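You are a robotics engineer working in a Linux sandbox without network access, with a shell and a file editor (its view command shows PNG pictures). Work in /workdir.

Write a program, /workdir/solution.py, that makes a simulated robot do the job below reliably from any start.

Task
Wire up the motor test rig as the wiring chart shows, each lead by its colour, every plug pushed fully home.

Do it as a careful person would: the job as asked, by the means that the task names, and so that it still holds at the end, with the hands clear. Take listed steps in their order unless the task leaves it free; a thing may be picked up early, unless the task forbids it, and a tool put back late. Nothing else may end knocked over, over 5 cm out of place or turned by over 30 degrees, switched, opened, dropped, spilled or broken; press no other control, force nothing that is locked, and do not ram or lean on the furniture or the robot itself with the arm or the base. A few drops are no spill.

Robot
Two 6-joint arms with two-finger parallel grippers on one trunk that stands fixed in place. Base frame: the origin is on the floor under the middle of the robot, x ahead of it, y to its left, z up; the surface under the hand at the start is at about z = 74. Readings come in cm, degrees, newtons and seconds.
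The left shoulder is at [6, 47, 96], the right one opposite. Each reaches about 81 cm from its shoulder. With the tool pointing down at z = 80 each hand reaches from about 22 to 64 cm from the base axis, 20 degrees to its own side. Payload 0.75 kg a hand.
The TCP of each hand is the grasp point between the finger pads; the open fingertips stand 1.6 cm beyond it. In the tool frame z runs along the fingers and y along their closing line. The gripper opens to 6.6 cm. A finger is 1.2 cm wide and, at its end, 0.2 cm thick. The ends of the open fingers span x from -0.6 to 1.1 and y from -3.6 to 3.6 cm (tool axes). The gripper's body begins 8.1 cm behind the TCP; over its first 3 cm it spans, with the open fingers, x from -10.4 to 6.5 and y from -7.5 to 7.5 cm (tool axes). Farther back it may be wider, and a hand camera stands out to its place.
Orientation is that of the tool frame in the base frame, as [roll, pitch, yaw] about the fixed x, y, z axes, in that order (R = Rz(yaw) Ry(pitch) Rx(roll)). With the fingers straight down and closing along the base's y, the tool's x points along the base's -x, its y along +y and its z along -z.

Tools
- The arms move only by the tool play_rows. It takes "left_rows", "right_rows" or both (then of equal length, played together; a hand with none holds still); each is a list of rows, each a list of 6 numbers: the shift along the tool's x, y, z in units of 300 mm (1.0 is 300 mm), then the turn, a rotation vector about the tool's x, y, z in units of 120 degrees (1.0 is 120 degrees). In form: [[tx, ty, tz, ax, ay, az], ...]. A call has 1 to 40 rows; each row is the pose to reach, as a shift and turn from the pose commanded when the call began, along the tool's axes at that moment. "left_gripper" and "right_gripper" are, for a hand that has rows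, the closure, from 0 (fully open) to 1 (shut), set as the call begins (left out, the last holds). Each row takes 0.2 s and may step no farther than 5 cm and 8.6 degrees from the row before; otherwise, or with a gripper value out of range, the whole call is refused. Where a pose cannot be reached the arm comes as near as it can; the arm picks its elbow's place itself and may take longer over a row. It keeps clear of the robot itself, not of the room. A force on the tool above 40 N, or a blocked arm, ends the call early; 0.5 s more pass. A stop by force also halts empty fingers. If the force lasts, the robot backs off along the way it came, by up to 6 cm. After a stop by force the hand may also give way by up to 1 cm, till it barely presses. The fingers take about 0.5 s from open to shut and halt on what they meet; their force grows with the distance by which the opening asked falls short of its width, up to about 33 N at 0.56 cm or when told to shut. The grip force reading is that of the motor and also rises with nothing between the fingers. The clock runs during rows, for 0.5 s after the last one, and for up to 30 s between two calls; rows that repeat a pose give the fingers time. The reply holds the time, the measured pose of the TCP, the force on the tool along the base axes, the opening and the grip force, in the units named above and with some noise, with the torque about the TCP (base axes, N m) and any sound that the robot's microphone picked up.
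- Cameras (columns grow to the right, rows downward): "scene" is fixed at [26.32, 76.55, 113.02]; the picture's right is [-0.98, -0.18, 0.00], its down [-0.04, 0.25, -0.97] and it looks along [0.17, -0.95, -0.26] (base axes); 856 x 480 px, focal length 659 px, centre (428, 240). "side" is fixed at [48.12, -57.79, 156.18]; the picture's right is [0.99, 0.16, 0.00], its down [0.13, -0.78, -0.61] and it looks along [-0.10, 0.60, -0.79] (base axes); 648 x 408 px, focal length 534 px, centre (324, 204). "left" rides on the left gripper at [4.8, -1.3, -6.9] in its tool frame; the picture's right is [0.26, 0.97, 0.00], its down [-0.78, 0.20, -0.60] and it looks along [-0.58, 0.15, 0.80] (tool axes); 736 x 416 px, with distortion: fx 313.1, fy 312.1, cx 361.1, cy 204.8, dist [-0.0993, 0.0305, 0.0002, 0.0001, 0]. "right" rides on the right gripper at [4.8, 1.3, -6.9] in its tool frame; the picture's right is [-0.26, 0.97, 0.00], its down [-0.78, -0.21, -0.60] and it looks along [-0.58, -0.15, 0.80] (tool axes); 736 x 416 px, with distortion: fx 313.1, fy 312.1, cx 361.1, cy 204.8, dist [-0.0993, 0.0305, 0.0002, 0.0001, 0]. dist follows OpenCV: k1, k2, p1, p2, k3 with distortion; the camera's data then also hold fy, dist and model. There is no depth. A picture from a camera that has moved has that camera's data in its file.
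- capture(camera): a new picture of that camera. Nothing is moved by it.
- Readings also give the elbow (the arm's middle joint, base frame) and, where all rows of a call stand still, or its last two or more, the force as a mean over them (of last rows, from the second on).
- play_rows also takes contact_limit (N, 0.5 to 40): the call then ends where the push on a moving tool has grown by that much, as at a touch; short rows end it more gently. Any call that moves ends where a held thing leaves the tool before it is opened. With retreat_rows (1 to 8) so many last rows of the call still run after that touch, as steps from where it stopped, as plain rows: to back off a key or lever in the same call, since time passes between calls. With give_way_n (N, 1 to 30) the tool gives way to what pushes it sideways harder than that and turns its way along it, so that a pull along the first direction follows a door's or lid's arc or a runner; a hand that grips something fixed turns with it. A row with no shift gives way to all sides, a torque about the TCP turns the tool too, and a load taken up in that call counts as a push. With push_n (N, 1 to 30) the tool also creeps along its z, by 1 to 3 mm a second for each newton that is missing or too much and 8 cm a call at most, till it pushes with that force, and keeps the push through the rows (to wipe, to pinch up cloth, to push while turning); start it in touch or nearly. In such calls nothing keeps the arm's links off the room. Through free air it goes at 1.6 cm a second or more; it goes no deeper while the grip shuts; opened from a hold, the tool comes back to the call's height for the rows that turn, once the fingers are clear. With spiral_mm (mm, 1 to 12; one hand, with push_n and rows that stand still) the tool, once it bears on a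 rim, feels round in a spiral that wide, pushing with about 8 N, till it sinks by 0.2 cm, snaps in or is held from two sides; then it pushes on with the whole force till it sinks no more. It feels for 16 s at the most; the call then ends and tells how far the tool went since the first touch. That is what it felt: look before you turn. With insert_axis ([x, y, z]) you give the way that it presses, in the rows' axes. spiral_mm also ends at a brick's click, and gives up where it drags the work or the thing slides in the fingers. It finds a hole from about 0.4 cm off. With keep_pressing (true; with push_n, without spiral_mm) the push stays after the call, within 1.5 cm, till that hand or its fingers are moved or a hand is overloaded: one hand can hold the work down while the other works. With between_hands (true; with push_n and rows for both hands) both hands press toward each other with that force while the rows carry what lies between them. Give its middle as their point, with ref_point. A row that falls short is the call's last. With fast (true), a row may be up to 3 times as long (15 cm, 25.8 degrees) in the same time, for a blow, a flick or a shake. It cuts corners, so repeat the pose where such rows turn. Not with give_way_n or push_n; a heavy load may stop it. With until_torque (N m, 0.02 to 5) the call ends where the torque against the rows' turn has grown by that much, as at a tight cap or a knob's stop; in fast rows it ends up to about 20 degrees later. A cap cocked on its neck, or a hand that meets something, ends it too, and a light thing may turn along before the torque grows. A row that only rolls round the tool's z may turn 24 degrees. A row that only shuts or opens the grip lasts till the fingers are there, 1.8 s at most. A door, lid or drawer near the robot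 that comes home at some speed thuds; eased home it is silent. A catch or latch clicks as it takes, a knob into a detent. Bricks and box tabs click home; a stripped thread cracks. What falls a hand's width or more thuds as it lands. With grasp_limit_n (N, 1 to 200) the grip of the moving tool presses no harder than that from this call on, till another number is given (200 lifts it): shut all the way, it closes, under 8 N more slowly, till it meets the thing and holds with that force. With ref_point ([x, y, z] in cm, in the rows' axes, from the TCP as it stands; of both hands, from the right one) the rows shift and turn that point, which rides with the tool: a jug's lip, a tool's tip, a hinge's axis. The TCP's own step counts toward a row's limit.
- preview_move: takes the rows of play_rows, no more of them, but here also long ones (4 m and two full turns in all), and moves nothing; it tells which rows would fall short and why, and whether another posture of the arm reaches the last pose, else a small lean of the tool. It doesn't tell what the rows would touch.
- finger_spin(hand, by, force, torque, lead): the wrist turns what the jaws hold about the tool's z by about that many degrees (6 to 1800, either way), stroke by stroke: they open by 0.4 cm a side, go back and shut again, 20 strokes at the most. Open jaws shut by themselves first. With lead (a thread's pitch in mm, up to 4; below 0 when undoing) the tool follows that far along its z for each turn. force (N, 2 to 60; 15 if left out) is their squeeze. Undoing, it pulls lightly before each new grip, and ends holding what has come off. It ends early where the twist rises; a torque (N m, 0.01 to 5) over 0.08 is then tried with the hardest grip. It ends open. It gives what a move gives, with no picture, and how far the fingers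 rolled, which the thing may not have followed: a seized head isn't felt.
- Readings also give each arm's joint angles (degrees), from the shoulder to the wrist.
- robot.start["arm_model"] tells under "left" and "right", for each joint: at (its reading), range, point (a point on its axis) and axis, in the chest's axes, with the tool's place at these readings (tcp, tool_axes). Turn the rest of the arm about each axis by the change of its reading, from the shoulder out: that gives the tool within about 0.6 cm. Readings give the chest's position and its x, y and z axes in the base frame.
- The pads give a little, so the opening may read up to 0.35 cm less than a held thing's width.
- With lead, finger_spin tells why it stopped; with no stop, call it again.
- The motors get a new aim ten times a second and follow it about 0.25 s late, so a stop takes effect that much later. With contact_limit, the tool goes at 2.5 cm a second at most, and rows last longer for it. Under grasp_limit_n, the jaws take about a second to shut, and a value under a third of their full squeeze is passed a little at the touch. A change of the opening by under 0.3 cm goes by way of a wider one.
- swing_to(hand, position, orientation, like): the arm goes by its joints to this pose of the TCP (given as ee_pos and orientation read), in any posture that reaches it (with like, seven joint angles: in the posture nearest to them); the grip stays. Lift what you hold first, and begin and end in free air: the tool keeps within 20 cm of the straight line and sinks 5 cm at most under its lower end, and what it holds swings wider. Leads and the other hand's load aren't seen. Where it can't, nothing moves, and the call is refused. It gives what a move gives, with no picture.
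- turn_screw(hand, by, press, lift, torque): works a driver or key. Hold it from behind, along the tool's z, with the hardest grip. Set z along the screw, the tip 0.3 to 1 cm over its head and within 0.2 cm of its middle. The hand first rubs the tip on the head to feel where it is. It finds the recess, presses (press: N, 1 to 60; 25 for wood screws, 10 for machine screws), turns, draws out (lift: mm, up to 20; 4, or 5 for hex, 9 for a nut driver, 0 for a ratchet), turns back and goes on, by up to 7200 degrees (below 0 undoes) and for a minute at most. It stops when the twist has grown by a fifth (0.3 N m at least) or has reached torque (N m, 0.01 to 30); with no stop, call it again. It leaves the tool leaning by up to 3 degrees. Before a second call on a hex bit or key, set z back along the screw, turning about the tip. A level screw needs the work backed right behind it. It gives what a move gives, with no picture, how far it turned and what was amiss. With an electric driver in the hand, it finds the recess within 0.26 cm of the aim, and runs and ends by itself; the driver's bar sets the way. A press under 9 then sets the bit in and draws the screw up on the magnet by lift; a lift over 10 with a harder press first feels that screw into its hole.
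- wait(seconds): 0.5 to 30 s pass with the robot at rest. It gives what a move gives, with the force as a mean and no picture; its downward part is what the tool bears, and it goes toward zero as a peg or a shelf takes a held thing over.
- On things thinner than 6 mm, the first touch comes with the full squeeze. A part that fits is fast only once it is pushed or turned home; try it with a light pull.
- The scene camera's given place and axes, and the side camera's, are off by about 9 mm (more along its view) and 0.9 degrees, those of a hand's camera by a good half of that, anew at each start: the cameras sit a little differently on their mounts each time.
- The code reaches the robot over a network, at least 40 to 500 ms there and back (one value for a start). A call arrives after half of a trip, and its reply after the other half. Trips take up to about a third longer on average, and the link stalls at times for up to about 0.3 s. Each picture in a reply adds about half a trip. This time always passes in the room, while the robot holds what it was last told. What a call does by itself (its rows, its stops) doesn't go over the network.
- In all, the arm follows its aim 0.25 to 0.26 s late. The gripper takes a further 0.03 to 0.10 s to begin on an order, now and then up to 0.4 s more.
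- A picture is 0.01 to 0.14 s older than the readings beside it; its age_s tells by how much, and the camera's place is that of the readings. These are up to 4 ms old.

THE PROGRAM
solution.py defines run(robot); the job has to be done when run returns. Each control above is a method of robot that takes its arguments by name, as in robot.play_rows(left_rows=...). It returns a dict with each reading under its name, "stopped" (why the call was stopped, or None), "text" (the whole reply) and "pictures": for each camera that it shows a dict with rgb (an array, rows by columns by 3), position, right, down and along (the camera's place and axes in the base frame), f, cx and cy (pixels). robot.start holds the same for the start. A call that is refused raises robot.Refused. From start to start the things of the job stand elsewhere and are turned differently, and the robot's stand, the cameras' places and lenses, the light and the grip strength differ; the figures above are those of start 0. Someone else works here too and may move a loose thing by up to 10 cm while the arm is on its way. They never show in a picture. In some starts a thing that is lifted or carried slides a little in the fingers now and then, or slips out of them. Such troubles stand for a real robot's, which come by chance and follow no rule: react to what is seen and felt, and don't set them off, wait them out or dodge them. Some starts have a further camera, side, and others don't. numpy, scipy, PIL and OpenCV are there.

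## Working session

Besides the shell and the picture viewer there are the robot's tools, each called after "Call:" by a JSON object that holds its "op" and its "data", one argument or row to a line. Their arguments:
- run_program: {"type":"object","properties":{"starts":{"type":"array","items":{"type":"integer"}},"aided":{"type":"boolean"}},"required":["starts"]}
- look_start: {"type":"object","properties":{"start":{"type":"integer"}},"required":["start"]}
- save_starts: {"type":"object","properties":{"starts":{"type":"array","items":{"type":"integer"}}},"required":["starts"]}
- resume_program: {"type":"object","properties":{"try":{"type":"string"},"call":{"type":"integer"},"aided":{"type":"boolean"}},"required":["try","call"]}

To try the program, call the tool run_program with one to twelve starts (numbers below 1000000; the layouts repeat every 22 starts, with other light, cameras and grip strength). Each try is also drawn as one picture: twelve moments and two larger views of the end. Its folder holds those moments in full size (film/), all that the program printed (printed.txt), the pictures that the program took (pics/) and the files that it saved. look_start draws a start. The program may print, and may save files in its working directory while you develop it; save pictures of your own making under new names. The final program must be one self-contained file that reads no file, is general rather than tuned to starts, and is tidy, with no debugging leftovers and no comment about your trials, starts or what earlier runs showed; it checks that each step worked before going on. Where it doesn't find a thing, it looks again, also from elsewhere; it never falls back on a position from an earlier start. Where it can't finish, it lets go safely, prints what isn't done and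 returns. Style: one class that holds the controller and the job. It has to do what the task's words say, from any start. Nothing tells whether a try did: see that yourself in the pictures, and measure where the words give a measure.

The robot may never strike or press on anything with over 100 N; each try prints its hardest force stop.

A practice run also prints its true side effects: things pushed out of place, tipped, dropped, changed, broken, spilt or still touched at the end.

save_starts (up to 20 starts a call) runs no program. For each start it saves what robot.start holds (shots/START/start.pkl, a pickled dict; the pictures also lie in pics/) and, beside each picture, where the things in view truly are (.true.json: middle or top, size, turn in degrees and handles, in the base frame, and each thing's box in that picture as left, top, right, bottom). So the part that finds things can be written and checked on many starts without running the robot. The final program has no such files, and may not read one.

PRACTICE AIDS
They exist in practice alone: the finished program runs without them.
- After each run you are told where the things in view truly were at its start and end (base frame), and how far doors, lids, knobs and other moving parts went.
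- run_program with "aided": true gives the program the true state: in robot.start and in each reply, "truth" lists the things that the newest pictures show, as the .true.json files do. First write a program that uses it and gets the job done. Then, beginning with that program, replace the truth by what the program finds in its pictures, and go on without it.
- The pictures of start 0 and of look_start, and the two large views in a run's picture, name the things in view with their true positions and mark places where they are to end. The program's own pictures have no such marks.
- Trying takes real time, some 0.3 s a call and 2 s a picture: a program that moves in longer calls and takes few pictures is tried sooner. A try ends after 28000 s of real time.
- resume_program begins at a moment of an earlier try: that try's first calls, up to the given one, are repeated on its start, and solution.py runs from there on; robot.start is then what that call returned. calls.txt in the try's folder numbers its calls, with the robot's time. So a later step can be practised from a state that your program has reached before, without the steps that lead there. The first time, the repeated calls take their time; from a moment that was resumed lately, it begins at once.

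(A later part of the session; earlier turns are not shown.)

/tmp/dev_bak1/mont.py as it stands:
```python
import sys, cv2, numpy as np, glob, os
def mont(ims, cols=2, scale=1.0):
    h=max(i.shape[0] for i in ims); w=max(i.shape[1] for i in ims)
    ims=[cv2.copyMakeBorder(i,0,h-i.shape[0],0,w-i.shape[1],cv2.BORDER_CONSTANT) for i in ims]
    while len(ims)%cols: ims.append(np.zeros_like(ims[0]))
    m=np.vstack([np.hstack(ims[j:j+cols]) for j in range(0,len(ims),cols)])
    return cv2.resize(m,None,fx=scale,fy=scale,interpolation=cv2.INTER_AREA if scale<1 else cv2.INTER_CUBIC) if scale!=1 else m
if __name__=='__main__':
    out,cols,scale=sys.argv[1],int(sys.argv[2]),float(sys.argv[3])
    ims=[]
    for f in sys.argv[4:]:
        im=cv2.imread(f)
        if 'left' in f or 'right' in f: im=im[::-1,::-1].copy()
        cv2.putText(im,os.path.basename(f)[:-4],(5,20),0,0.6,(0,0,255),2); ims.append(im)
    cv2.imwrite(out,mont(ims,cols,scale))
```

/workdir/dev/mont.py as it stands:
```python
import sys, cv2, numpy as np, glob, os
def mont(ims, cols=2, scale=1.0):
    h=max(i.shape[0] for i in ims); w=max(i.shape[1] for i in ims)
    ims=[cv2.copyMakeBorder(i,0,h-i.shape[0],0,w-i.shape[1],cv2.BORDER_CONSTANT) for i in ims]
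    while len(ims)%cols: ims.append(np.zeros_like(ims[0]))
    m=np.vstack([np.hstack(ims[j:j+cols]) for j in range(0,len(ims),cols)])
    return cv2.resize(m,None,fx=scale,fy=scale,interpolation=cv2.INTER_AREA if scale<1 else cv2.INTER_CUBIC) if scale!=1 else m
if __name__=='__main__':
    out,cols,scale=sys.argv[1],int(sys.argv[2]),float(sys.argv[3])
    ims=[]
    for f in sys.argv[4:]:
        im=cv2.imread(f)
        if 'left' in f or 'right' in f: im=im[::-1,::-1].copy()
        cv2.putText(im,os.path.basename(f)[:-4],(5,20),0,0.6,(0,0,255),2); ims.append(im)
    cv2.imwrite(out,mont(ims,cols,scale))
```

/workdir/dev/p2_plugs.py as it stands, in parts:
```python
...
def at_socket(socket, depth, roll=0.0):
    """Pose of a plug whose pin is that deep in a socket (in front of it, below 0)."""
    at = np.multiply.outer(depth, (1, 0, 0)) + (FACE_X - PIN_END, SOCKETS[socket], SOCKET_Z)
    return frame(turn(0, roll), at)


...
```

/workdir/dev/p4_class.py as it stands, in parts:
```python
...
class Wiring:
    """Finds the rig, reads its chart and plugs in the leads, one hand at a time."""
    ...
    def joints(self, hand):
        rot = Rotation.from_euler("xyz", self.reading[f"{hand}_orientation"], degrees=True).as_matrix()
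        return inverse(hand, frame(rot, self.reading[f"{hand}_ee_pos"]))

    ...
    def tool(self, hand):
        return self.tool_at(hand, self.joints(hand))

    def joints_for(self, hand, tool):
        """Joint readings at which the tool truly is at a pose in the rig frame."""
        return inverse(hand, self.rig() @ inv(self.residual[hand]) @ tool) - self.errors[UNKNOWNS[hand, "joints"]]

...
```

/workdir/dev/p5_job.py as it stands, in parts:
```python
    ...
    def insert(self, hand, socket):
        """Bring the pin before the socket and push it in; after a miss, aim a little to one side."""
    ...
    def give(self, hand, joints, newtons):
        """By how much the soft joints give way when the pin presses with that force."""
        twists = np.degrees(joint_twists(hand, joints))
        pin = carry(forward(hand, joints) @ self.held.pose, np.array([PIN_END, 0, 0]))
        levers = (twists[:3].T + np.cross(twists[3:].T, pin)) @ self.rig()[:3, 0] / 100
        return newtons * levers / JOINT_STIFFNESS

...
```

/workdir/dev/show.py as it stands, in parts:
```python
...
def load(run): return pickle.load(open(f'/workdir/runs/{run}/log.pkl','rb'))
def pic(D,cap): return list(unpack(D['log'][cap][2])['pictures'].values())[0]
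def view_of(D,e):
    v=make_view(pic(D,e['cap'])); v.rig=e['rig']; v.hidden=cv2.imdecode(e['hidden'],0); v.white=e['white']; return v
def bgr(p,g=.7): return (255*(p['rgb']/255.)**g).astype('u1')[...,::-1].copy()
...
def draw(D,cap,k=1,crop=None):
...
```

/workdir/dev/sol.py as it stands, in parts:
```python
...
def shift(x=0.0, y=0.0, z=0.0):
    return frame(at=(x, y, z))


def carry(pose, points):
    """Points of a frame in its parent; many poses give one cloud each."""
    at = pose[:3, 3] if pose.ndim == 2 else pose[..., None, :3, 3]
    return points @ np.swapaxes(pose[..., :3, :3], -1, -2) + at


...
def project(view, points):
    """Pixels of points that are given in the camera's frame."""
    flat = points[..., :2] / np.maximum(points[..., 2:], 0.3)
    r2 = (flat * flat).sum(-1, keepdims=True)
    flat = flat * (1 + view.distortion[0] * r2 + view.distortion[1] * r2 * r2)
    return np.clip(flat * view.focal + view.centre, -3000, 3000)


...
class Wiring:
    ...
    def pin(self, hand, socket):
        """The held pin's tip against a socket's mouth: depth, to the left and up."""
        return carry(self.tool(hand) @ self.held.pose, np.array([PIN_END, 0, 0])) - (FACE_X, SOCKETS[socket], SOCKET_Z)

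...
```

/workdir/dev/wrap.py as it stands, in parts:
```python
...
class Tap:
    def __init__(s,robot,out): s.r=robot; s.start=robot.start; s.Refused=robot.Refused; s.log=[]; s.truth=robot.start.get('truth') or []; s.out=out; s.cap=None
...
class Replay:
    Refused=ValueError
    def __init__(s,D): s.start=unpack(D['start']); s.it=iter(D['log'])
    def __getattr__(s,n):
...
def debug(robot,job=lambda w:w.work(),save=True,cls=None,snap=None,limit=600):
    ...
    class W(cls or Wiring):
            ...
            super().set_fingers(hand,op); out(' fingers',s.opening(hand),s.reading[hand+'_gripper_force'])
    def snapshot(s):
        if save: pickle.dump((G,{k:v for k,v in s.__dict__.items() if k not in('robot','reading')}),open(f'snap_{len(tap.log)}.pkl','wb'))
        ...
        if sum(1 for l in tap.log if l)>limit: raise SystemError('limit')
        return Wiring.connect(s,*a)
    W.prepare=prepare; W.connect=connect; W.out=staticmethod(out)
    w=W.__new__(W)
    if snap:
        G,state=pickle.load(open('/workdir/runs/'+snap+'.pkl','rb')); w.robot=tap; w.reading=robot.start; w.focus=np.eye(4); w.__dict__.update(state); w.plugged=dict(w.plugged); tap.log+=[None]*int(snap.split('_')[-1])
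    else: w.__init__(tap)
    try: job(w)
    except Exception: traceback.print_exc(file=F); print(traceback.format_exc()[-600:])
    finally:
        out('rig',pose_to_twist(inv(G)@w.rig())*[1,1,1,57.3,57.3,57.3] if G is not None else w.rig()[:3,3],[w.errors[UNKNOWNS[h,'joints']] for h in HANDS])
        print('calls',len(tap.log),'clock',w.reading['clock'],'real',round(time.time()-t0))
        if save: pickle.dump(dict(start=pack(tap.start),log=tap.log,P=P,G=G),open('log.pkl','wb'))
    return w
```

```bash
cd /workdir; cut -c1-200 runs/012_start0/debug.txt | head -190
```

```text
[24] PLAN voltmeter - right from [ 3.12 -5.64] 94 pitch 39 skew,roll [-15. -15.] spot None
[25]  travel right [ 1.16 -8.95  5.42] err [ 0.15  0.   -0.08] q [  26.  -47.   96.   77.   21. -128.]
[26]  look right 281 at [ 1.07 -8.86  5.16] res [-0.03 -0.16 -0.04] [0.27 0.08 0.2 ]
[26]    find_plugs blue [ 3.24 -5.55] 90 s1.00 e[-0.06  0.02 -0.01] [-0.33 -5.53] 91 s0.93 e[-0.04  0.04 -0.01]
[27]  glide [ 1.65 -7.77  4.15] err [ 0.05 -0.12 -0.01]
[28]  glide [ 2.15 -6.99  3.1 ] err [-0.04 -0.01  0.11]
[29]  look right 245 at [ 2.12 -7.    3.22] res [-0.02 -0.11 -0.01] [0.09 0.07 0.08]
[30]  glide [ 2.53 -6.4   2.27] err [0.   0.06 0.07]
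[31]  glide [ 2.81 -5.95  1.67] err [ 0.2  -0.02  0.32]
[32]  glide [ 2.81 -5.95  1.67] err [0.22 0.02 0.3 ]
[33]  fingers 1.06 33.2
[34]  glide [ 2.92 -5.88  6.86] err [-0.42 -0.15 -0.71]
[35]  look right 141 at [ 2.53 -5.97  6.14] res [ 0.01 -0.07 -0.04] [0.08 0.09 0.  ]
[35]    find_held blue s 0.65 moved [0.12 0.01 0.  ] 0.22 e [-0.1  -0.01  0.02] tilt 0.45 [0]
[35]   via [array([ 0.5, -6. , 10.1]), array([ -4.1, -28.5,   9.2])]
[36]  travel right [ -2.13 -28.46   5.21] err [ 0.04 -0.03 -0.17] q [ 27. -59. 120. -98.  26. 111.]
[37]  look right 43 at [ -1.98 -28.52   5.12] res [ 0.04 -0.01 -0.02] [ 0.02  0.02 -0.05]
[37]    find_held blue s 0.48 moved [-0.01  0.   -0.02] 0.2 e [-0.28  0.2  -0.02] tilt 0.57 [0]
[37] SETBACK connect RuntimeError('the plug is not seen to sit well in the fingers')
[38]  travel right [ -4.4  -27.68   7.04] err [ 0.03 -0.02  0.25] q [ 34. -60. 114. -63.  41. 124.]
[39]  look right 66 at [ -4.38 -27.79   7.31] res [ 0.06  0.03 -0.03] [-0.07  0.06 -0.04]
[40]  glide [ -4.4  -27.68   4.54] err [ 0.02  0.1  -0.15]
[41]  glide [ -4.4  -27.68   3.04] err [ 0.02 -0.   -0.03]
[42]  glide [ -4.4  -27.68   2.04] err [0.2  0.16 0.19]
[43]  fingers 2.21 0.0
[44]  glide [ -6.61 -25.48   6.11] err [-0.27 -0.32 -0.01]
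[45]  look right 36 at [ -6.92 -25.8    6.12] res [0.04 0.05 0.  ] [-0.09  0.05 -0.09]
[45]    find_plugs blue [ -3.47 -27.61] -45 s0.70 e[ 0.28 -0.1  -0.21]
[45] PLAN voltmeter - right from [-0.33 -5.53] 91 pitch 33 skew,roll [  0. -10.] spot None
[45]   via [array([ -8.9, -25.8,  10.1]), array([-3.2, -8.6,  9.8])]
[46]  travel right [-1.19 -8.64  5.85] err [0.11 0.1  0.03] q [  26.  -48.   92.   52.   32. -110.]
[47]  look right 157 at [-1.14 -8.43  5.81] res [ 0.01 -0.03 -0.04] [0.11 0.02 0.14]
[47]    find_plugs blue [-2.04 -6.38] 86 s1.00 e[-0.11  0.09 -0.01]
[47] SETBACK connect RuntimeError('the plug is not where it was')
[47] PLAN voltmeter - right from [-2.04 -6.38] 86 pitch 33 skew,roll [-0.  0.] spot None
[48]  travel right [-2.24 -9.46  5.93] err [-0.08  0.15  0.17] q [ 25. -48.  91.  49.  38. -99.]
[49]  look right 198 at [-2.35 -9.32  6.11] res [ 0.   -0.04 -0.03] [0.13 0.06 0.02]
[49]    find_plugs blue [-2.02 -6.34] 86 s1.00 e[-0.09  0.13 -0.01]
[50]  glide [-2.18 -8.5   4.5 ] err [-0.06 -0.07 -0.34]
[51]  glide [-2.12 -7.74  3.33] err [0.01 0.04 0.05]
[52]  look right 183 at [-2.13 -7.69  3.37] res [ 0.   -0.06 -0.04] [ 0.1   0.01 -0.01]
[53]  glide [-2.05 -7.11  2.41] err [-0.09 -0.04  0.22]
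[54]  glide [-2.03 -6.67  1.74] err [ 0.41 -0.13  0.2 ]
[55]  glide [-2.03 -6.67  1.74] err [0.33 0.04 0.05]
[56]  fingers 1.06 32.9
[57]  glide [-1.99 -6.63  6.7 ] err [-0.6  -0.06 -0.57]
[58]  look right 93 at [-2.59 -6.7   6.12] res [-0.01 -0.05 -0.03] [ 0.09  0.1  -0.03]
[58]    find_held blue s 0.84 moved [ 0.03 -0.    0.07] -1.8 e [0.04 0.19 0.  ] tilt -1.37 [-1]
[58]   via [array([-2.6, -6.7,  8.1]), array([ -1.9, -29.4,   6.9])]
[59]  travel right [ -1.91 -29.37   4.89] err [-0.1   0.08 -0.23] q [  0. -58. 123. 111.  25. -96.]
[60]  look right 133 at [ -1.96 -29.39   4.68] res [-0.01  0.07  0.  ] [-0.2  -0.01  0.12]
[60]    find_held blue s 0.55 moved [ 0.17 -0.01 -0.28] -12.72 e [ 0.09  0.22 -0.27] tilt -10.76 [0]
[61]    pin [-2.97 -0.05  0.22] dF [-13.6   -0.38  -1.18] |F| 11.62 dq [ -1.95   2.5  -13.76 -45.91   5.63  43.09]
[62]    pin [-2.13 -0.04 -0.02] dF [-14.9   -1.09  -1.78] |F| 12.63 dq [ 0.19  1.31 -2.08 -1.49  0.15  2.18]
[63]  look right 135 at [  1.16 -29.58   5.17] res [ 0.03  0.07 -0.01] [-0.15  0.13  0.08]
[63]    find_held blue s 0.83 moved [ 0.1  -0.03  0.12] 9.47 e [ 0.2   0.18 -0.3 ] tilt 7.82 [10]
[64]    pin [-1.25 -0.04  0.17] dF [ 24.6   -1.74 -10.44] |F| 14.4 dq [  1.06  -1.02   5.52  24.19  -6.1  -21.66]
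[65]    pin [-0.84  0.04 -0.15] dF [ 2.02 -2.29  2.7 ] |F| 11.91 dq [ 0.03  1.09 -0.71  1.6   0.1  -2.29]
[66]  look right 113 at [  2.05 -29.39   4.85] res [-0.01  0.07 -0.03] [-0.2   0.06  0.08]
[66]    find_held blue s 0.76 moved [-0.01  0.01 -0.01] 1.51 e [ 0.21  0.14 -0.22] tilt 0.89 [2]
[67]    pin [-0.33  0.1  -0.06] dF [2.29 1.92 0.1 ] |F| 9.92 dq [ 0.47  0.08 -0.26  2.68 -0.96 -1.3 ]
[68]    pin [ 0.03 -0.14 -0.05] dF [-1.52  2.39 -1.9 ] |F| 12.38 dq [-0.32  0.34 -0.91 -1.77  0.02  1.32]
[69]    pin [ 0.49  0.07 -0.08] dF [-2.8  -0.62 -1.3 ] |F| 13.98 dq [ 0.32  0.54 -1.11 -1.01 -0.1   1.73]
[70]    pin [ 0.87  0.04 -0.15] dF [-3.09 -0.92  1.01] |F| 15.21 dq [ 0.01  0.52 -0.74 -0.04 -0.11 -0.11]
[70]  PRESS voltmeter - from [ 0.87  0.04 -0.15] q [  0.2 -52.9 108.6  88.8  24.1 -73.5] slack [-0.18 -0.89  0.27 -0.93 -0.32  0.4 ]
[71]    pin [ 1.2   0.03 -0.12] dF [-5.81  0.46 -5.29] |F| 7.87 dq [ 0.66 -0.06 -0.68 -1.77 -1.56  1.91]
[72]    pin [ 1.48  0.05 -0.13] dF [-11.01  -0.37  -4.88] |F| 12.05 dq [ 0.72 -0.05 -0.99 -4.19 -1.52  4.09]
[73]    pin [ 1.68  0.05 -0.14] dF [-20.3   -0.53  -3.97] |F| 20.69 dq [ 0.52 -0.01 -0.39 -1.29 -1.17  1.25]
[74]    pin [ 1.87  0.06 -0.06] dF [-19.31  -0.03  -3.27] |F| 19.58 dq [ 0.19  0.03 -0.32 -0.57 -0.43  0.29]
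[75]    pin [ 1.9   0.04 -0.08] dF [-26.22   1.93  -6.26] |F| 27.03 dq [ 0.08 -0.01 -0.35 -2.12 -0.09  2.24]
[76]    pin [ 2.1  -0.02  0.04] dF [-23.24   2.85  -9.66] |F| 25.32 dq [ 0.01  0.01 -0.12  0.74 -0.25 -0.47]
[77]    pin [ 2.09 -0.03 -0.03] dF [ 9.68  0.86 -5.82] |F| 11.33 dq [ 0.06  0.06 -0.1  -0.64 -0.11  0.63]
[78]  fingers 2.23 0.0
[79]  glide [  2.51 -31.15   9.05] err [-0.12 -0.07  0.15]
[80]  look right 103 at [  2.29 -31.25   9.19] res [-0.09  0.07  0.02] [-0.04 -0.04 -0.01]
[80]    find_seated blue voltmeter - depth 1.69 s 1.0 true [array([  5.8 , -28.97,   4.  ])]
[80] PLAN motor S- right from [ -3.47 -27.61] -45 pitch 27 skew,roll [-0.  0.] spot None
[80]   via [array([ -5.3, -25.8,   8.2])]
[81]  travel right [ -5.27 -25.83   6.21] err [0.45 0.04 0.06] q [ 32. -59. 108. -43.  39. 110.]
[82]  look right 28 at [ -4.76 -25.8    6.31] res [ 0.01  0.06 -0.01] [-0.1  -0.01 -0.06]
[82]    find_plugs blue [ -4.21 -31.64] 14 s0.68 part e[-0.62  0.05 -0.01]
[82] SETBACK connect RuntimeError('the plug is not where it was')
[83]  travel right [-13.64 -25.91  17.65] err [-0.19  0.04  0.27] q [ 26. -89. 116.  -4.  53.  27.]
[84]  look right 160 at [-13.85 -25.82  17.93] res [-0.03 -0.01  0.02] [ 0.09 -0.04 -0.18]
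[84]    find_plugs blue [ -3.85 -31.51] 14 s1.00 e[-0.27  0.18 -0.01] [ -1.74 -29.28] -4 s0.74 e[ 1.86  2.26 -0.01]
[84] PLAN motor S- right from [ -3.85 -31.51] 14 pitch 27 skew,roll [ 5. 15.] spot None
[85]  travel right [ -5.76 -33.71   6.02] err [-0.16  0.44 -0.46] q [ -5. -65. 123.  64.  25. -78.]
[86]  look right 136 at [ -5.92 -33.28   5.52] res [-0.06 -0.02 -0.02] [-0.11 -0.06 -0.  ]
[86]    find_plugs blue [ -3.77 -31.5 ] 14 s1.00 e[-0.19  0.19 -0.01]
[87]  glide [ -5.08 -33.08   4.55] err [ 0.16 -0.09  0.13]
[88]  glide [ -4.59 -32.57   3.35] err [ 0.03 -0.02  0.01]
[89]  look right 73 at [ -4.55 -32.63   3.35] res [-0.06  0.02 -0.02] [-0.19 -0.07  0.03]
[90]  glide [ -4.22 -32.2    2.4 ] err [-0.04 -0.02 -0.09]
[91]  glide [ -3.93 -31.91   1.71] err [ 0.12 -0.1   0.23]
[92]  glide [ -3.93 -31.91   1.71] err [ 0.21 -0.08  0.2 ]
[93]  fingers 1.03 33.3
[94]  glide [ -3.71 -31.91   6.81] err [-0.06  0.3   0.05]
[95]  look right 189 at [ -3.79 -31.56   6.9 ] res [-0.04 -0.04  0.  ] [-0.1  -0.04 -0.02]
[95]    find_held blue s 0.76 moved [ 0.1  -0.    0.03] 0.63 e [-0.16  0.17 -0.12] tilt -0.1 [-1]
[95]   via [array([ -3.8, -31.6,   8.9]), array([ -1.8, -14.3,   7.3])]
[96]  travel right [ -1.79 -14.28   5.26] err [ 0.04 -0.18 -0.35] q [ 40. -52.  99. -44.  29.  74.]
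[97]  look right 59 at [ -1.77 -14.45   4.97] res [-0.03 -0.03  0.04] [ 0.05 -0.04 -0.15]
[97]    find_held blue s 0.87 moved [-0.08  0.01  0.02] -1.31 e [-0.15  0.22 -0.06] tilt -1.67 [-4]
[98]    pin [-3.05  0.28  0.39] dF [-9.26 -7.45 -2.68] |F| 13.41 dq [-1.72  1.71 -5.72  7.05  2.67 -9.36]
[99]    pin [-2.13  0.04  0.  ] dF [-10.16  -7.86  -0.38] |F| 14.78 dq [-0.84  1.53 -2.01  0.62  0.59 -1.17]
[100]  look right 90 at [  1.17 -14.24   5.24] res [-0.05 -0.01  0.03] [ 0.02 -0.06 -0.17]
[100]    find_held blue s 0.94 moved [-0.01  0.    0.04] -1.67 e [-0.17  0.22 -0.05] tilt -1.62 [-2]
[101]    pin [-1.36 -0.07  0.02] dF [-1.1   0.29 -0.7 ] |F| 15.32 dq [-1.31  0.98 -2.46  4.23  1.05 -5.56]
[102]    pin [-0.91  0.01  0.04] dF [ 0.3  0.2 -0.6] |F| 14.28 dq [-0.23  0.53 -1.    0.24  0.19  0.01]
[103]  look right 103 at [  2.45 -14.29   5.24] res [-0.05 -0.01  0.03] [ 0.01 -0.05 -0.12]
[103]    find_held blue s 0.93 moved [ 0.   -0.   -0.01] 0.24 e [-0.22  0.18 -0.08] tilt -0.02 [-1]
[104]    pin [-0.52 -0.03 -0.04] dF [-0.2 -0.   0.6] |F| 14.58 dq [-0.27  0.65 -1.24  0.68  0.81 -1.18]
[105]    pin [0.05 0.03 0.04] dF [-1.1   0.39 -0.5 ] |F| 14.84 dq [-0.31  0.65 -1.4   0.42  0.55 -0.84]
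[106]    pin [ 0.59  0.02 -0.01] dF [-3.    1.18  1.41] |F| 16.49 dq [-0.59  0.45 -0.7   0.58 -0.57 -1.52]
[107]    pin [ 0.96  0.04 -0.01] dF [-3.6  -0.52  0.91] |F| 17.67 dq [-0.13  0.58 -1.09  0.12  0.64 -0.36]
[107]  PRESS motor S- from [ 0.96  0.04 -0.01] q [ 34.3 -44.8  83.2 -30.3  34.8  54.1] slack [-0.04 -0.64 -0.04 -0.15 -0.13 -0.23]
[108]    pin [1.34 0.02 0.03] dF [-8.2  -0.45 -1.48] |F| 8.35 dq [-0.75 -0.01 -0.18  1.51 -1.08 -1.61]
[109]    >> None snap
[109]    pin [1.76 0.   0.02] dF [-15.79  -2.79  -3.97] |F| 16.52 dq [-0.84  0.05 -0.1   1.68 -1.43 -1.62]
[110]    pin [1.76 0.03 0.03] dF [-3.49 -3.32 -4.59] |F| 6.66 dq [ 0.03  0.01 -0.03 -0.01  0.04 -0.15]
[111]  fingers 2.23 0.0
[112]  glide [  3.04 -14.23   9.83] err [ 0.06 -0.01 -0.02]
[113]  look right 208 at [  3.08 -14.23   9.8 ] res [-0.07 -0.01  0.02] [ 0.07  0.1  -0.12]
[113]    find_seated blue motor S- depth 1.72 s 1.0 true [array([  5.8 , -14.57,   4.  ])]
[113] PLAN voltmeter + right from [-3.75 -5.62] 92 pitch 27 skew,roll [-0.  0.] spot None
[113]   via [array([  3.1, -14.2,  11.8])]
[114]  travel right [-3.64 -8.14  6.21] err [-0.06 -0.25 -0.16] q [ 29. -48.  88.  36.  42. -90.]
[115]  look right 117 at [-3.77 -8.35  6.05] res [ 0.06 -0.12 -0.04] [ 0.18  0.08 -0.07]
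[115]    find_plugs green [-4.18 -5.34] 97 s1.00 e[-0.15  0.23 -0.01] [-7.32 -5.46] 91 s1.00 e[-0.23  0.21 -0.01]
[116]  glide [-3.96 -7.08  4.69] err [ 0.07  0.12 -0.02]
[117]  glide [-4.04 -6.45  3.45] err [ 0.03 -0.07  0.04]
[118]  look right 0 at [-3.88 -6.59  3.49] res [0. 0. 0.] [ 0. -0.  0.]
[119]  glide [-3.98 -5.97  2.47] err [ 0.07  0.09 -0.01]
[120]  glide [-4.03 -5.61  1.75] err [ 0.02 -0.04 -0.02]
[121]  fingers 1.03 33.1
[122]  glide [-3.92 -5.58  6.74] err [-0.19  0.   -0.08]
[123]  look right 84 at [-4.24 -5.47  6.64] res [ 0.1  -0.1  -0.07] [ 0.15  0.13 -0.02]
[123]    find_held green s 0.92 moved [-0.04 -0.01 -0.04] -0.18 e [-0.13  0.25 -0.05] tilt -0.22 [0]
[123]   via [array([-4.2, -5.5,  8.6]), array([ -1.9, -23.4,   7.1])]
[124]  travel right [ -1.87 -23.39   5.07] err [-0.32 -0.37 -0.11] q [ 30. -57. 109. -50.  26.  69.]
[125]  look right 37 at [ -2.13 -23.86   5.05] res [-0.03 -0.    0.05] [0.   0.02 0.01]
[125]    find_held green s 0.88 moved [-0.04 -0.    0.03] -0.2 e [-0.13  0.2  -0.1 ] tilt 0.17 [0]
[126]    pin [-3.15  0.05  0.02] dF [-11.96  -6.77  -0.98] |F| 11.66 dq [-0.99  2.58 -4.97  3.28  1.   -4.65]
[127]    pin [-2.03  0.15  0.01] dF [-14.06  -7.98  -2.47] |F| 13.61 dq [-0.63  1.27 -2.25  0.82  0.24 -1.72]
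[128]  look right 50 at [  1.15 -23.27   5.01] res [-0.04  0.02  0.01] [-0.01 -0.05 -0.08]
[128]    find_held green s 0.89 moved [ 0.  0. -0.] -0.1 e [-0.24  0.19 -0.13] tilt -0.18 [0]
[129]    pin [-1.35 -0.02 -0.09] dF [1.   0.11 0.3 ] |F| 12.73 dq [-0.67  0.79 -1.42  1.09  0.21 -1.87]
[130]    pin [-0.86 -0.01  0.09] dF [ 0.51 -1.1   1.4 ] |F| 13.95 dq [-0.36  0.31 -1.15  1.27  0.39 -1.63]
[131]  look right 46 at [  2.33 -23.4    5.14] res [-0.03  0.02  0.01] [-0.04 -0.04 -0.08]
[131]    find_held green s 0.88 moved [-0.01  0.    0.  ] 0.26 e [-0.17  0.17 -0.11] tilt 0.28 [0]
[132]    pin [-0.35 -0.05  0.01] dF [-0.11  1.5  -0.9 ] |F| 13.19 dq [-0.31  0.66 -0.96 -0.01  0.06 -0.33]
[133]    pin [ 0.02 -0.01 -0.07] dF [-0.  -0.2 -0.7] |F| 13.87 dq [-0.22  0.53 -0.82  0.45  0.06 -0.77]
[134]    pin [ 0.6  -0.01 -0.04] dF [-0.8  0.7  0.8] |F| 14.57 dq [-0.51  0.56 -1.19  1.07 -0.03 -1.49]
[135]    pin [ 0.98 -0.01 -0.05] dF [-3.3   1.08  1.11] |F| 16.74 dq [-0.08  0.56 -1.02  0.31  0.56 -0.31]
[135]  PRESS voltmeter + from [ 0.98 -0.01 -0.05] q [ 26.  -50.2  95.3 -41.6  28.4  56.4] slack [ 0.14 -0.78  0.42 -0.79 -0.37  0.73]
[136]    pin [ 1.42 -0.02 -0.02] dF [ 0.07  3.4  -3.5 ] |F| 4.88 dq [-0.98 -0.06  0.06  1.26 -2.12 -1.17]
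[137]    pin [ 1.62 -0.02 -0.09] dF [-15.39  -2.19  -0.37] |F| 15.55 dq [-1.23 -0.17 -0.04  4.35 -1.86 -4.13]
[138]    pin [ 1.75 -0.05 -0.12] dF [-19.8   -0.61  -0.46] |F| 19.81 dq [-0.67 -0.06  0.03  2.25 -1.03 -2.04]
[139]    pin [ 1.77 -0.06 -0.11] dF [-26.29  -2.95  -3.15] |F| 26.64 dq [-0.07 -0.03 -0.01  0.3  -0.07 -0.17]
[140]    pin [ 1.8  -0.05 -0.08] dF [-27.49  -3.36  -3.65] |F| 27.93 dq [-0.01 -0.   -0.07  0.07  0.05 -0.26]
[141]    pin [ 1.89 -0.07  0.  ] dF [-27.49  -3.16  -2.45] |F| 27.78 dq [-0.07 -0.04 -0.04 -0.14 -0.13  0.15]
[142]    pin [ 1.9  -0.02 -0.01] dF [ 4.78  2.83 -1.01] |F| 5.65 dq [ 0.    0.03 -0.02  0.13 -0.08 -0.29]
[143]  fingers 2.13 0.1
[144]  glide [  2.83 -23.14   9.53] err [-0.16 -0.16  0.1 ]
[145]  look right 123 at [  2.64 -23.29   9.65] res [-0.05  0.01  0.04] [ 0.01  0.02 -0.11]
[145]    find_seated green voltmeter + depth 1.55 s 1.0 true [array([  5.7 , -23.77,   4.  ])]
[145] SETBACK connect SystemError('limit')
Traceback (most recent call last):
  File "/workdir/dev/wrap.py", line 104, in debug
    try: job(w)
         ~~~^^^
  File "/workdir/dev/wrap.py", line 28, in <lambda>
    def debug(robot,job=lambda w:w.work(),save=True,cls=None,snap=None,limit=600):
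                                 ~~~~~~^^
  File "/workdir/dev/sol.py", line 1324, in work
    self.wire(colour)
    ~~~~~~~~~^^^^^^^^
  File "/workdir/dev/sol.py", line 1300, in wire
    if not (self.attempt(self.push_again, short[0]) if short else self.attempt(self.connect, colour)):
                                                                  ~~~~~~~~~~~~^^^^^^^^^^^^^^^^^^^^^^
  File "/workdir/dev/wrap.py", line 81, in attempt
    return super().attempt(f,*a)
           ~~~~~~~~~~~~~~~^^^^^^
  File "/workdir/dev/sol.py", line 1274, in attempt
    step(*arguments)
    ~~~~^^^^^^^^^^^^
  File "/workdir/dev/wrap.py", line 79, in f
    try: step(*a)
         ~~~~^^^^
  File "/workdir/dev/wrap.py", line 97, in connect
```

```bash
cd /workdir; python3 - <<'E'
import sys; sys.path.insert(0,'dev')
from show import *
D=load('012_start0')
for i in (73,109,138): print(i,D['log'][i-1][2]['text'][:700],'\n')
ims=[]
for c in (80,113,145):
    e=[e for e in D['P'] if e['fn']=='find_seated' and e['cap']==c-1][0]; v=view_of(D,e)
    p=project(v,carry(e['rig']@at_socket(e['args'][1],1.77),np.array([1.,0,0]))); x,y=736-int(p[0]),416-int(p[1])
    im=bgr(pic(D,c-1),.6)[::-1,::-1][y-55:y+65,x-50:x+50]; ims.append(cv2.resize(im,None,fx=5,fy=5,interpolation=cv2.INTER_CUBIC))
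for c in (37,60,63): ims.append(draw(D,c-1,4,(305,185,430,335)))
cv2.imwrite('v/a.jpg',mont(ims,3))
E
```

```text
73 clock: 131.4
left_ee_pos: [27.57, 36.14, 105.32]
left_orientation: [179.5, 45.2, 133.5]
left_wrist_force: [0.1, 0.3, 0.5]
left_mean force: [0.51, 0.2, -0.06]
left_torque: [-0.06, 0.01, -0.02]
left_grip_width: 6.6
left_gripper_force: 0.1
left_joint angles: [3.5, -47.9, 0.0, 140.1, 34.9, 56.5, -54.2]
left_elbow: [-12.38, 48.08, 120.36]
right_ee_pos: [52.36, -38.61, 80.59]
right_orientation: [152.4, 27.5, 166.4]
right_wrist_force: [-20.3, -0.4, -4.0]
right_mean force: [-19.28, -0.69, -3.65]
right_torque: [0.4, 0.28, 0.28]
right_grip_width: 1.06
right_gripper_force: 33.3
right_joint angles: [2.1, 25.8, 0.0, 117.6, 81.2, 19.9, -66.0]
right_elbow: [24.57, -46.04, 120.26]
right joints allow a turn  

109 clock: 189.4
left_ee_pos: [27.57, 36.14, 105.33]
left_orientation: [179.4, 45.3, 133.4]
left_wrist_force: [0.7, 0.2, -0.5]
left_mean force: [-0.12, 0.28, -0.44]
left_torque: [0.0, -0.01, 0.01]
left_grip_width: 6.6
left_gripper_force: 0.1
left_joint angles: [3.5, -48.0, 0.0, 140.1, 34.9, 56.5, -54.3]
left_elbow: [-12.33, 48.21, 120.49]
right_ee_pos: [53.0, -22.61, 81.08]
right_orientation: [-178.5, 26.3, -177.2]
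right_wrist_force: [-15.8, -2.7, -4.0]
right_mean force: [-15.67, -2.5, -3.29]
right_torque: [-0.3, 0.37, -0.06]
right_grip_width: 1.06
right_gripper_force: 33.5
right_joint angles: [32.7, 34.0, 0.0, 94.2, -27.1, 32.3, 50.8]
right_elbow: [24.16, -35.23, 117.42]
right joints allow a tu 

138 clock: 234.3
left_ee_pos: [27.57, 36.14, 105.33]
left_orientation: [179.4, 45.3, 133.4]
left_wrist_force: [0.4, 0.2, 0.4]
left_mean force: [0.41, -0.11, -0.19]
left_torque: [0.0, -0.02, -0.01]
left_grip_width: 6.6
left_gripper_force: 0.1
left_joint angles: [3.5, -48.0, 0.0, 140.1, 34.9, 56.5, -54.3]
left_elbow: [-12.33, 48.21, 120.49]
right_ee_pos: [52.86, -31.8, 80.78]
right_orientation: [-176.1, 27.9, -176.4]
right_wrist_force: [-19.8, -0.5, -0.5]
right_mean force: [-19.8, 0.04, -0.29]
right_torque: [-0.37, 0.45, -0.14]
right_grip_width: 1.03
right_gripper_force: 33.4
right_joint angles: [23.1, 28.4, 0.0, 106.5, -33.6, 23.4, 49.0]
right_elbow: [23.88, -39.5, 119.89]
right joints allow a tu 
```

View /workdir/v/a.jpg

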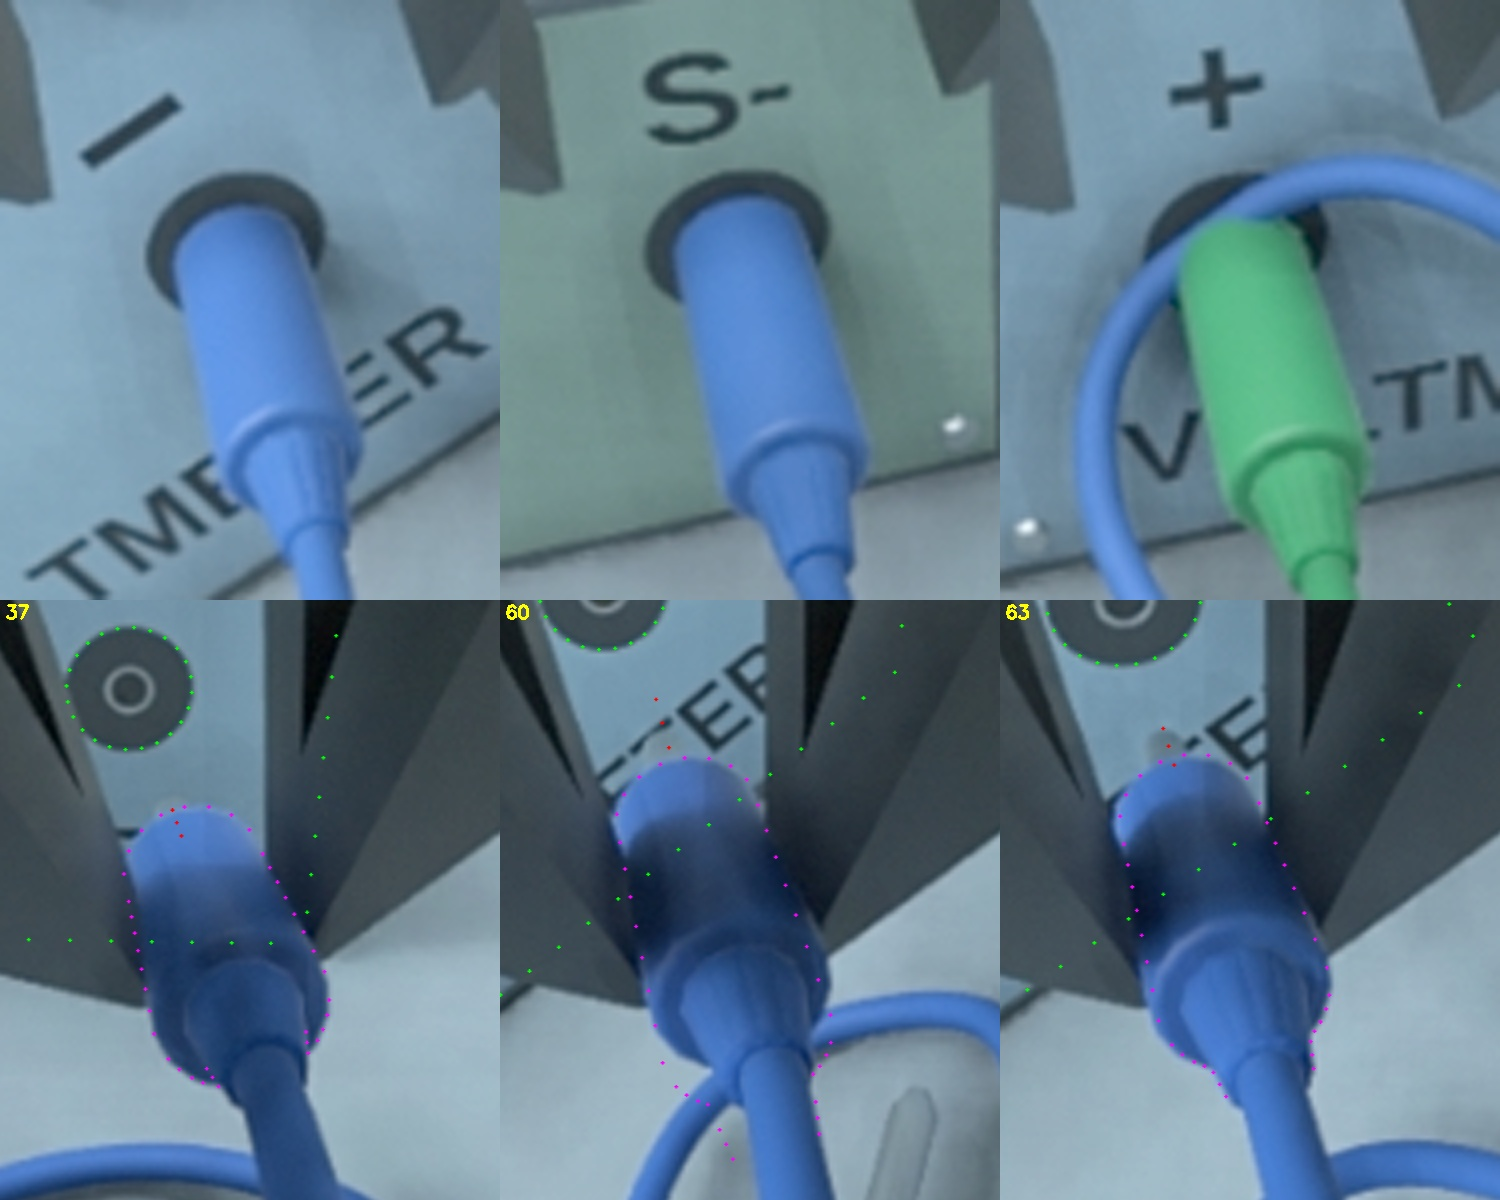

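```bash
cd /workdir; python3 dev/show.py 012_start0 45 80 84 113 125 131 145 123; ls runs/012_start0/film
```

```text
00_49s.png
01_61s.png
02_73s.png
03_86s.png
04_101s.png
05_114s.png
06_136s.png
07_157s.png
08_177s.png
09_200s.png
10_223s.png
11_244s.png
```

View /workdir/v/a.jpg

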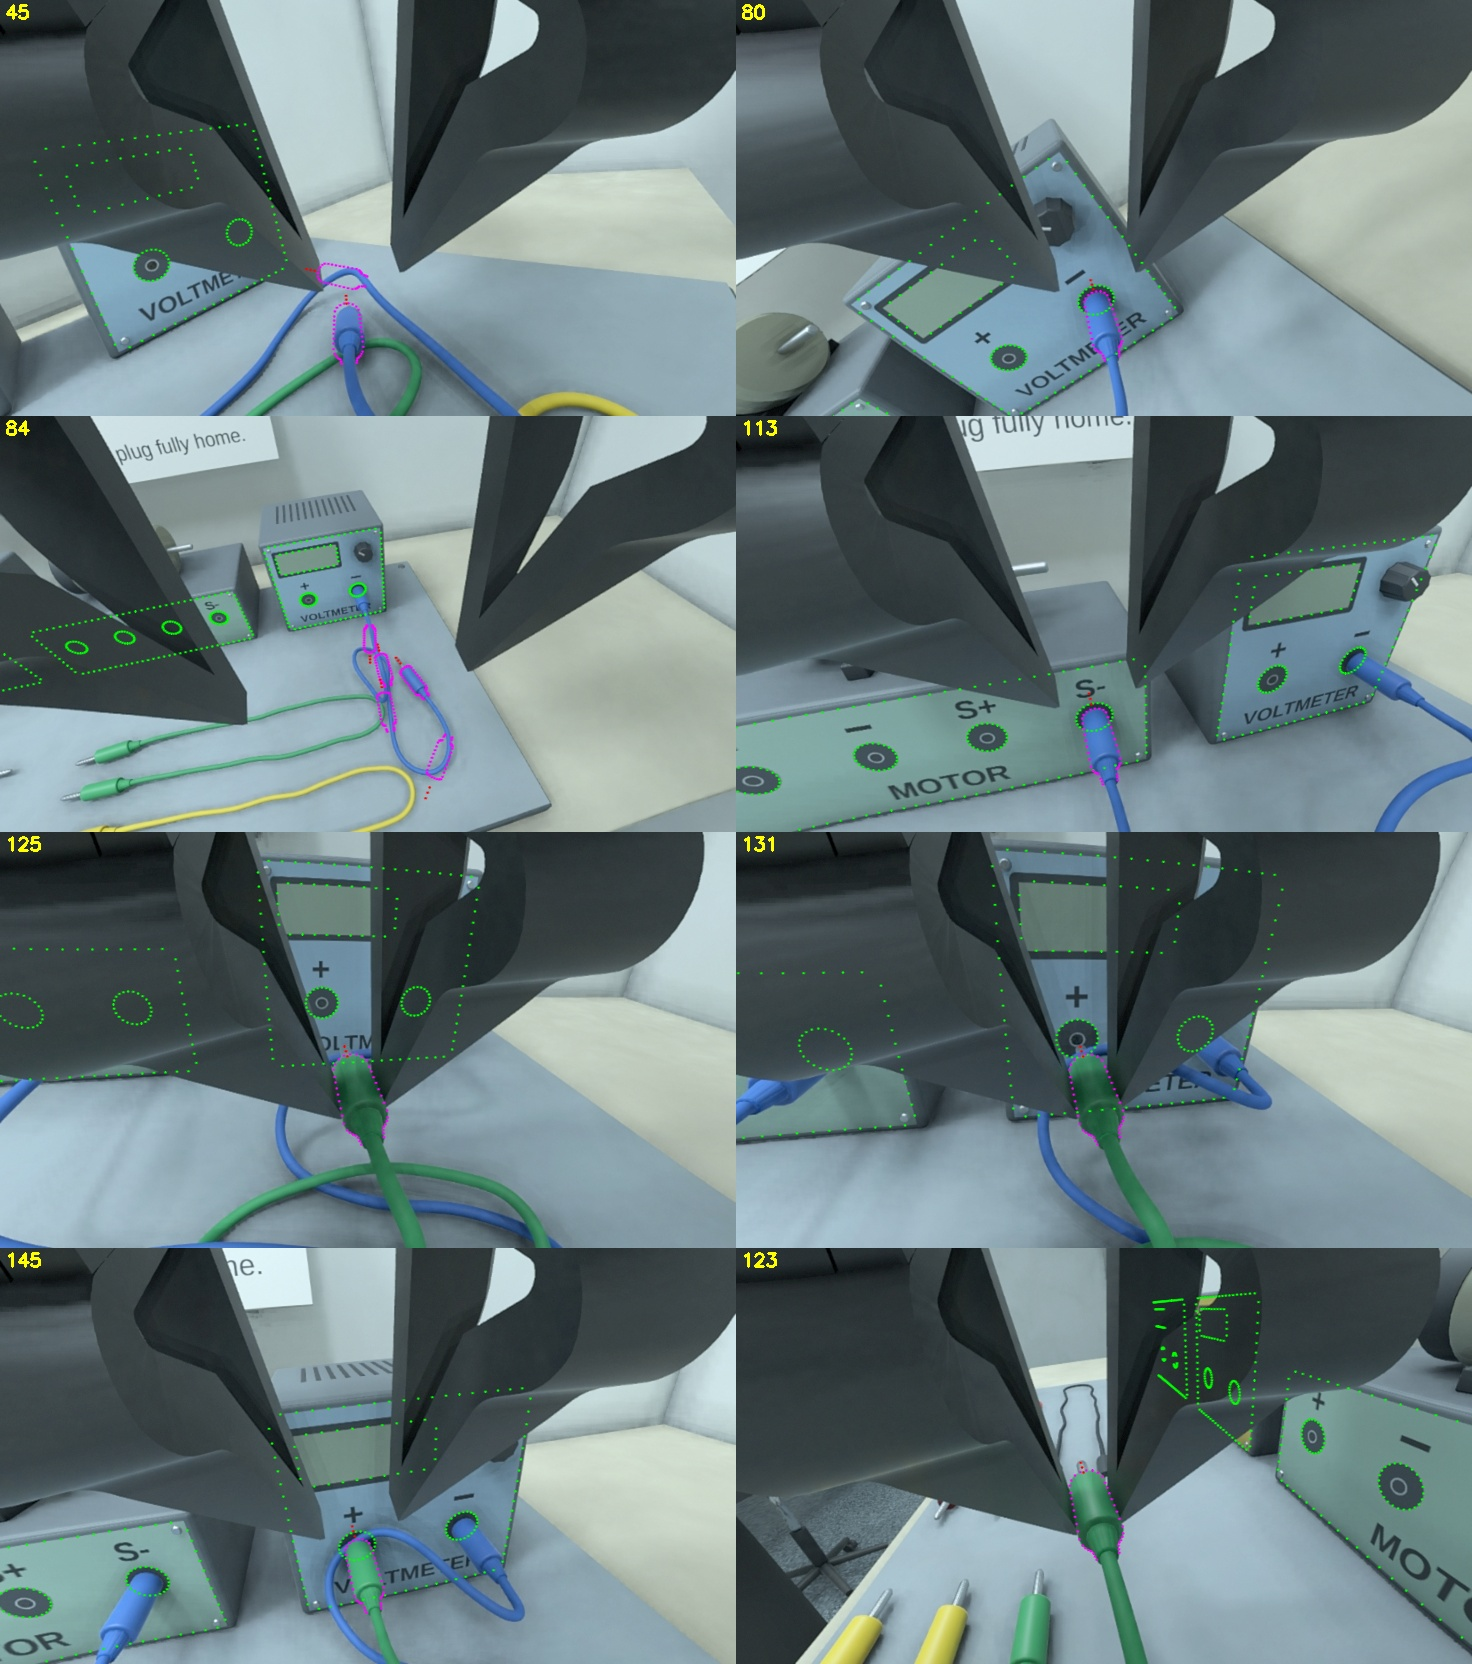

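```bash
cd /workdir; python3 - <<'E'
s=open('dev/wrap.py').read()
a=s.index("    def snapshot(s)"); b=s.index("    try: job(w)")
s=s[:a]+'''    STATES={}
    def snapshot(s):
        STATES[len(tap.log)]={k:(list(v) if k=='sightings' else copy.deepcopy(v)) for k,v in s.__dict__.items() if k not in('robot','reading','sock','F0')}
    def prepare(s):
        if not snap: Wiring.prepare(s)
    def connect(s,*a):
        snapshot(s)
        if sum(1 for l in tap.log if l)>limit: raise SystemError('limit')
        return Wiring.connect(s,*a)
    play0=W.play
    def play(s,*a,**k):
        snapshot(s); play0(s,*a,**k)
    W.prepare=prepare; W.connect=connect; W.play=play; W.out=staticmethod(out)
    w=W.__new__(W)
    if snap:
        run,n=snap.split(':'); G,S=pickle.load(open(f'/workdir/runs/{run}/states.pkl','rb')); w.__init__(tap) if 'left_ee_pos' in robot.start else None
        w.robot=tap; w.reading=robot.start; w.__dict__.update(S[int(n)]); w.plugged=dict(w.plugged); tap.log+=[None]*int(n)
        if 'left_ee_pos' not in robot.start:
            w.reading=[l[2] for l in pickle.load(open(f'/workdir/runs/{run}/log.pkl','rb'))['log'][:int(n)] if l and l[0]!='capture'][-1]
    else: w.__init__(tap)
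'''+s[b:]
s=s.replace("        if save: pickle.dump(dict(start","        if save: pickle.dump((G,STATES),open('states.pkl','wb'))\n        if save: pickle.dump(dict(start")
s=s.replace("s.it=iter(D['log'])","s.it=iter([l for l in D['log'] if l])")
s=s.replace("    except Exception: traceback.print_exc(file=F); print(traceback.format_exc()[-600:])","    except SystemError: pass\n    except Exception: traceback.print_exc(file=F); print(traceback.format_exc()[-600:])")
open('dev/wrap.py','w').write(s)
import pickle,sys; sys.path.insert(0,'dev')
G,S=pickle.load(open('runs/010_start0/snap_24.pkl','rb')); pickle.dump((G,{24:S}),open('runs/010_start0/states.pkl','wb'))
E
cd /tmp/w && time python3 - <<'E'
import sys; sys.path.insert(0,'/workdir/dev')
from show import *
D=load('012_start0'); print('left_ee_pos' in D['start'], list(D['start'])[:40])
debug(Replay(D),snap='010_start0:24',limit=110)
E
cp /tmp/w/states.pkl /workdir/runs/012_start0/; tail -3 /tmp/w/debug.txt | cut -c1-200
cat > /workdir/solution.py <<'E'
import sys; sys.path.insert(0,'/workdir/dev')
import wrap
from wrap import *
def job(w):
    h='right'; w.sock=sk='voltmeter -'; w.F0=np.zeros(3)
    w.held=w.held or SimpleNamespace(hand=h,colour='blue',pose=inv(w.tool(h))@at_socket(sk,1.77))
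    slack=w.slack(h); q=w.joints(h); T=w.tool(h)
    for n in (4,8,12,16,20):
        g=w.joints_for(h,shift(-.3)@T); w.play(h,[g+slack+w.give(h,g,-n)]*3)
        if w.pin(h,sk)[0]<1.2: break
def run(robot):
    wrap.debug(robot,job,snap='012_start0:77')
E
```

```text
True ['stopped', 'text', 'clock', 'left_ee_pos', 'left_orientation', 'left_wrist_force', 'left_torque', 'left_grip_width', 'left_gripper_force', 'left_joint angles', 'left_elbow', 'right_ee_pos', 'right_orientation', 'right_wrist_force', 'right_torque', 'right_grip_width', 'right_gripper_force', 'right_joint angles', 'right_elbow', 'chest position', 'chest axes', 'taken', 'truth', 'pictures', 'arm_model']
Setback: the plug is not seen to sit well in the fingers
Setback: the plug is not where it was
Setback: the plug is not where it was
calls 145 clock 244.0 real 31
[145]    find_seated green voltmeter + depth 1.55 s 1.0 true [array([  5.7 , -23.77,   4.  ])]
[145] SETBACK connect SystemError('limit')
[145] rig [-0.36 -0.56 -0.01 -0.   -0.11 -0.32] [array([ 0.83, -0.18,  0.08, -3.91, -0.4 , -0.89]), array([-0.38,  0.36, -0.03, -0.23,  1.8 ,  1.04])]
real	0m33.962s
user	0m32.341s
sys	0m1.549s
```

Call:
{"op": "resume_program", "data": {
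  "try": "012_start0",
  "call": 77,
  "aided": true
}}

```text
start 0: the program ran to its end; ended at 141 s after 4 calls; force stops 0; side effects: rig blue lead a is still touched; picture: runs/013_start0/film.png
truly, at the start (base frame, cm): red test lead middle [35.6, 10.3, 75.7]; red plug middle [33.8, -3.1, 76.0], turned 180.0 degrees; red plug middle [37.4, -3.1, 76.0], turned 1.0 degrees; yellow test lead middle [35.7, -27.1, 75.7]; yellow plug middle [33.8, -13.7, 76.0], turned 0.0 degrees; yellow plug middle [37.5, -13.7, 76.0], turned 180.0 degrees; black test lead middle [42.6, 13.4, 75.6]; black plug middle [40.8, -3.1, 76.0], turned 0.0 degrees; black plug middle [44.4, -3.0, 76.0], turned 0.0 degrees; green test lead middle [42.7, -27.0, 75.7]; green plug middle [40.8, -13.7, 76.0], turned 177.0 degrees; green plug middle [44.4, -13.7, 76.0], turned 180.0 degrees; blue test lead middle [49.7, -27.0, 75.7]; blue plug middle [47.8, -13.6, 76.0], turned 180.0 degrees; blue plug middle [51.4, -13.6, 76.0], turned 179.0 degrees; motor test rig middle [48.1, -8.3, 81.0], turned -90.0 degrees
truly, at the end (base frame, cm): red test lead middle [35.6, 10.3, 75.7]; red plug middle [33.9, -3.2, 76.0], turned 179.0 degrees; red plug middle [37.5, -3.1, 76.0], turned 171.0 degrees; yellow test lead middle [35.8, -27.2, 75.7]; yellow plug middle [34.0, -13.8, 76.0], turned 0.0 degrees; yellow plug middle [37.6, -13.8, 76.0], turned 179.0 degrees; black test lead middle [42.6, 13.3, 75.6]; black plug middle [40.9, -3.1, 76.0], turned 11.0 degrees; black plug middle [44.5, -3.1, 76.0], turned 171.0 degrees; green test lead middle [42.9, -27.0, 75.7]; green plug middle [41.0, -13.7, 76.0], turned 0.0 degrees; green plug middle [44.1, -13.5, 76.0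], turned 7.0 degrees; blue test lead middle [43.1, -40.6, 77.9]; blue plug middle [53.1, -37.5, 79.4], turned -84.0 degrees; blue plug middle [43.9, -40.5, 76.0], turned -87.0 degrees; motor test rig middle [48.3, -8.4, 81.0], turned -90.0 degrees
calls 81 clock 141.2 real 11
```

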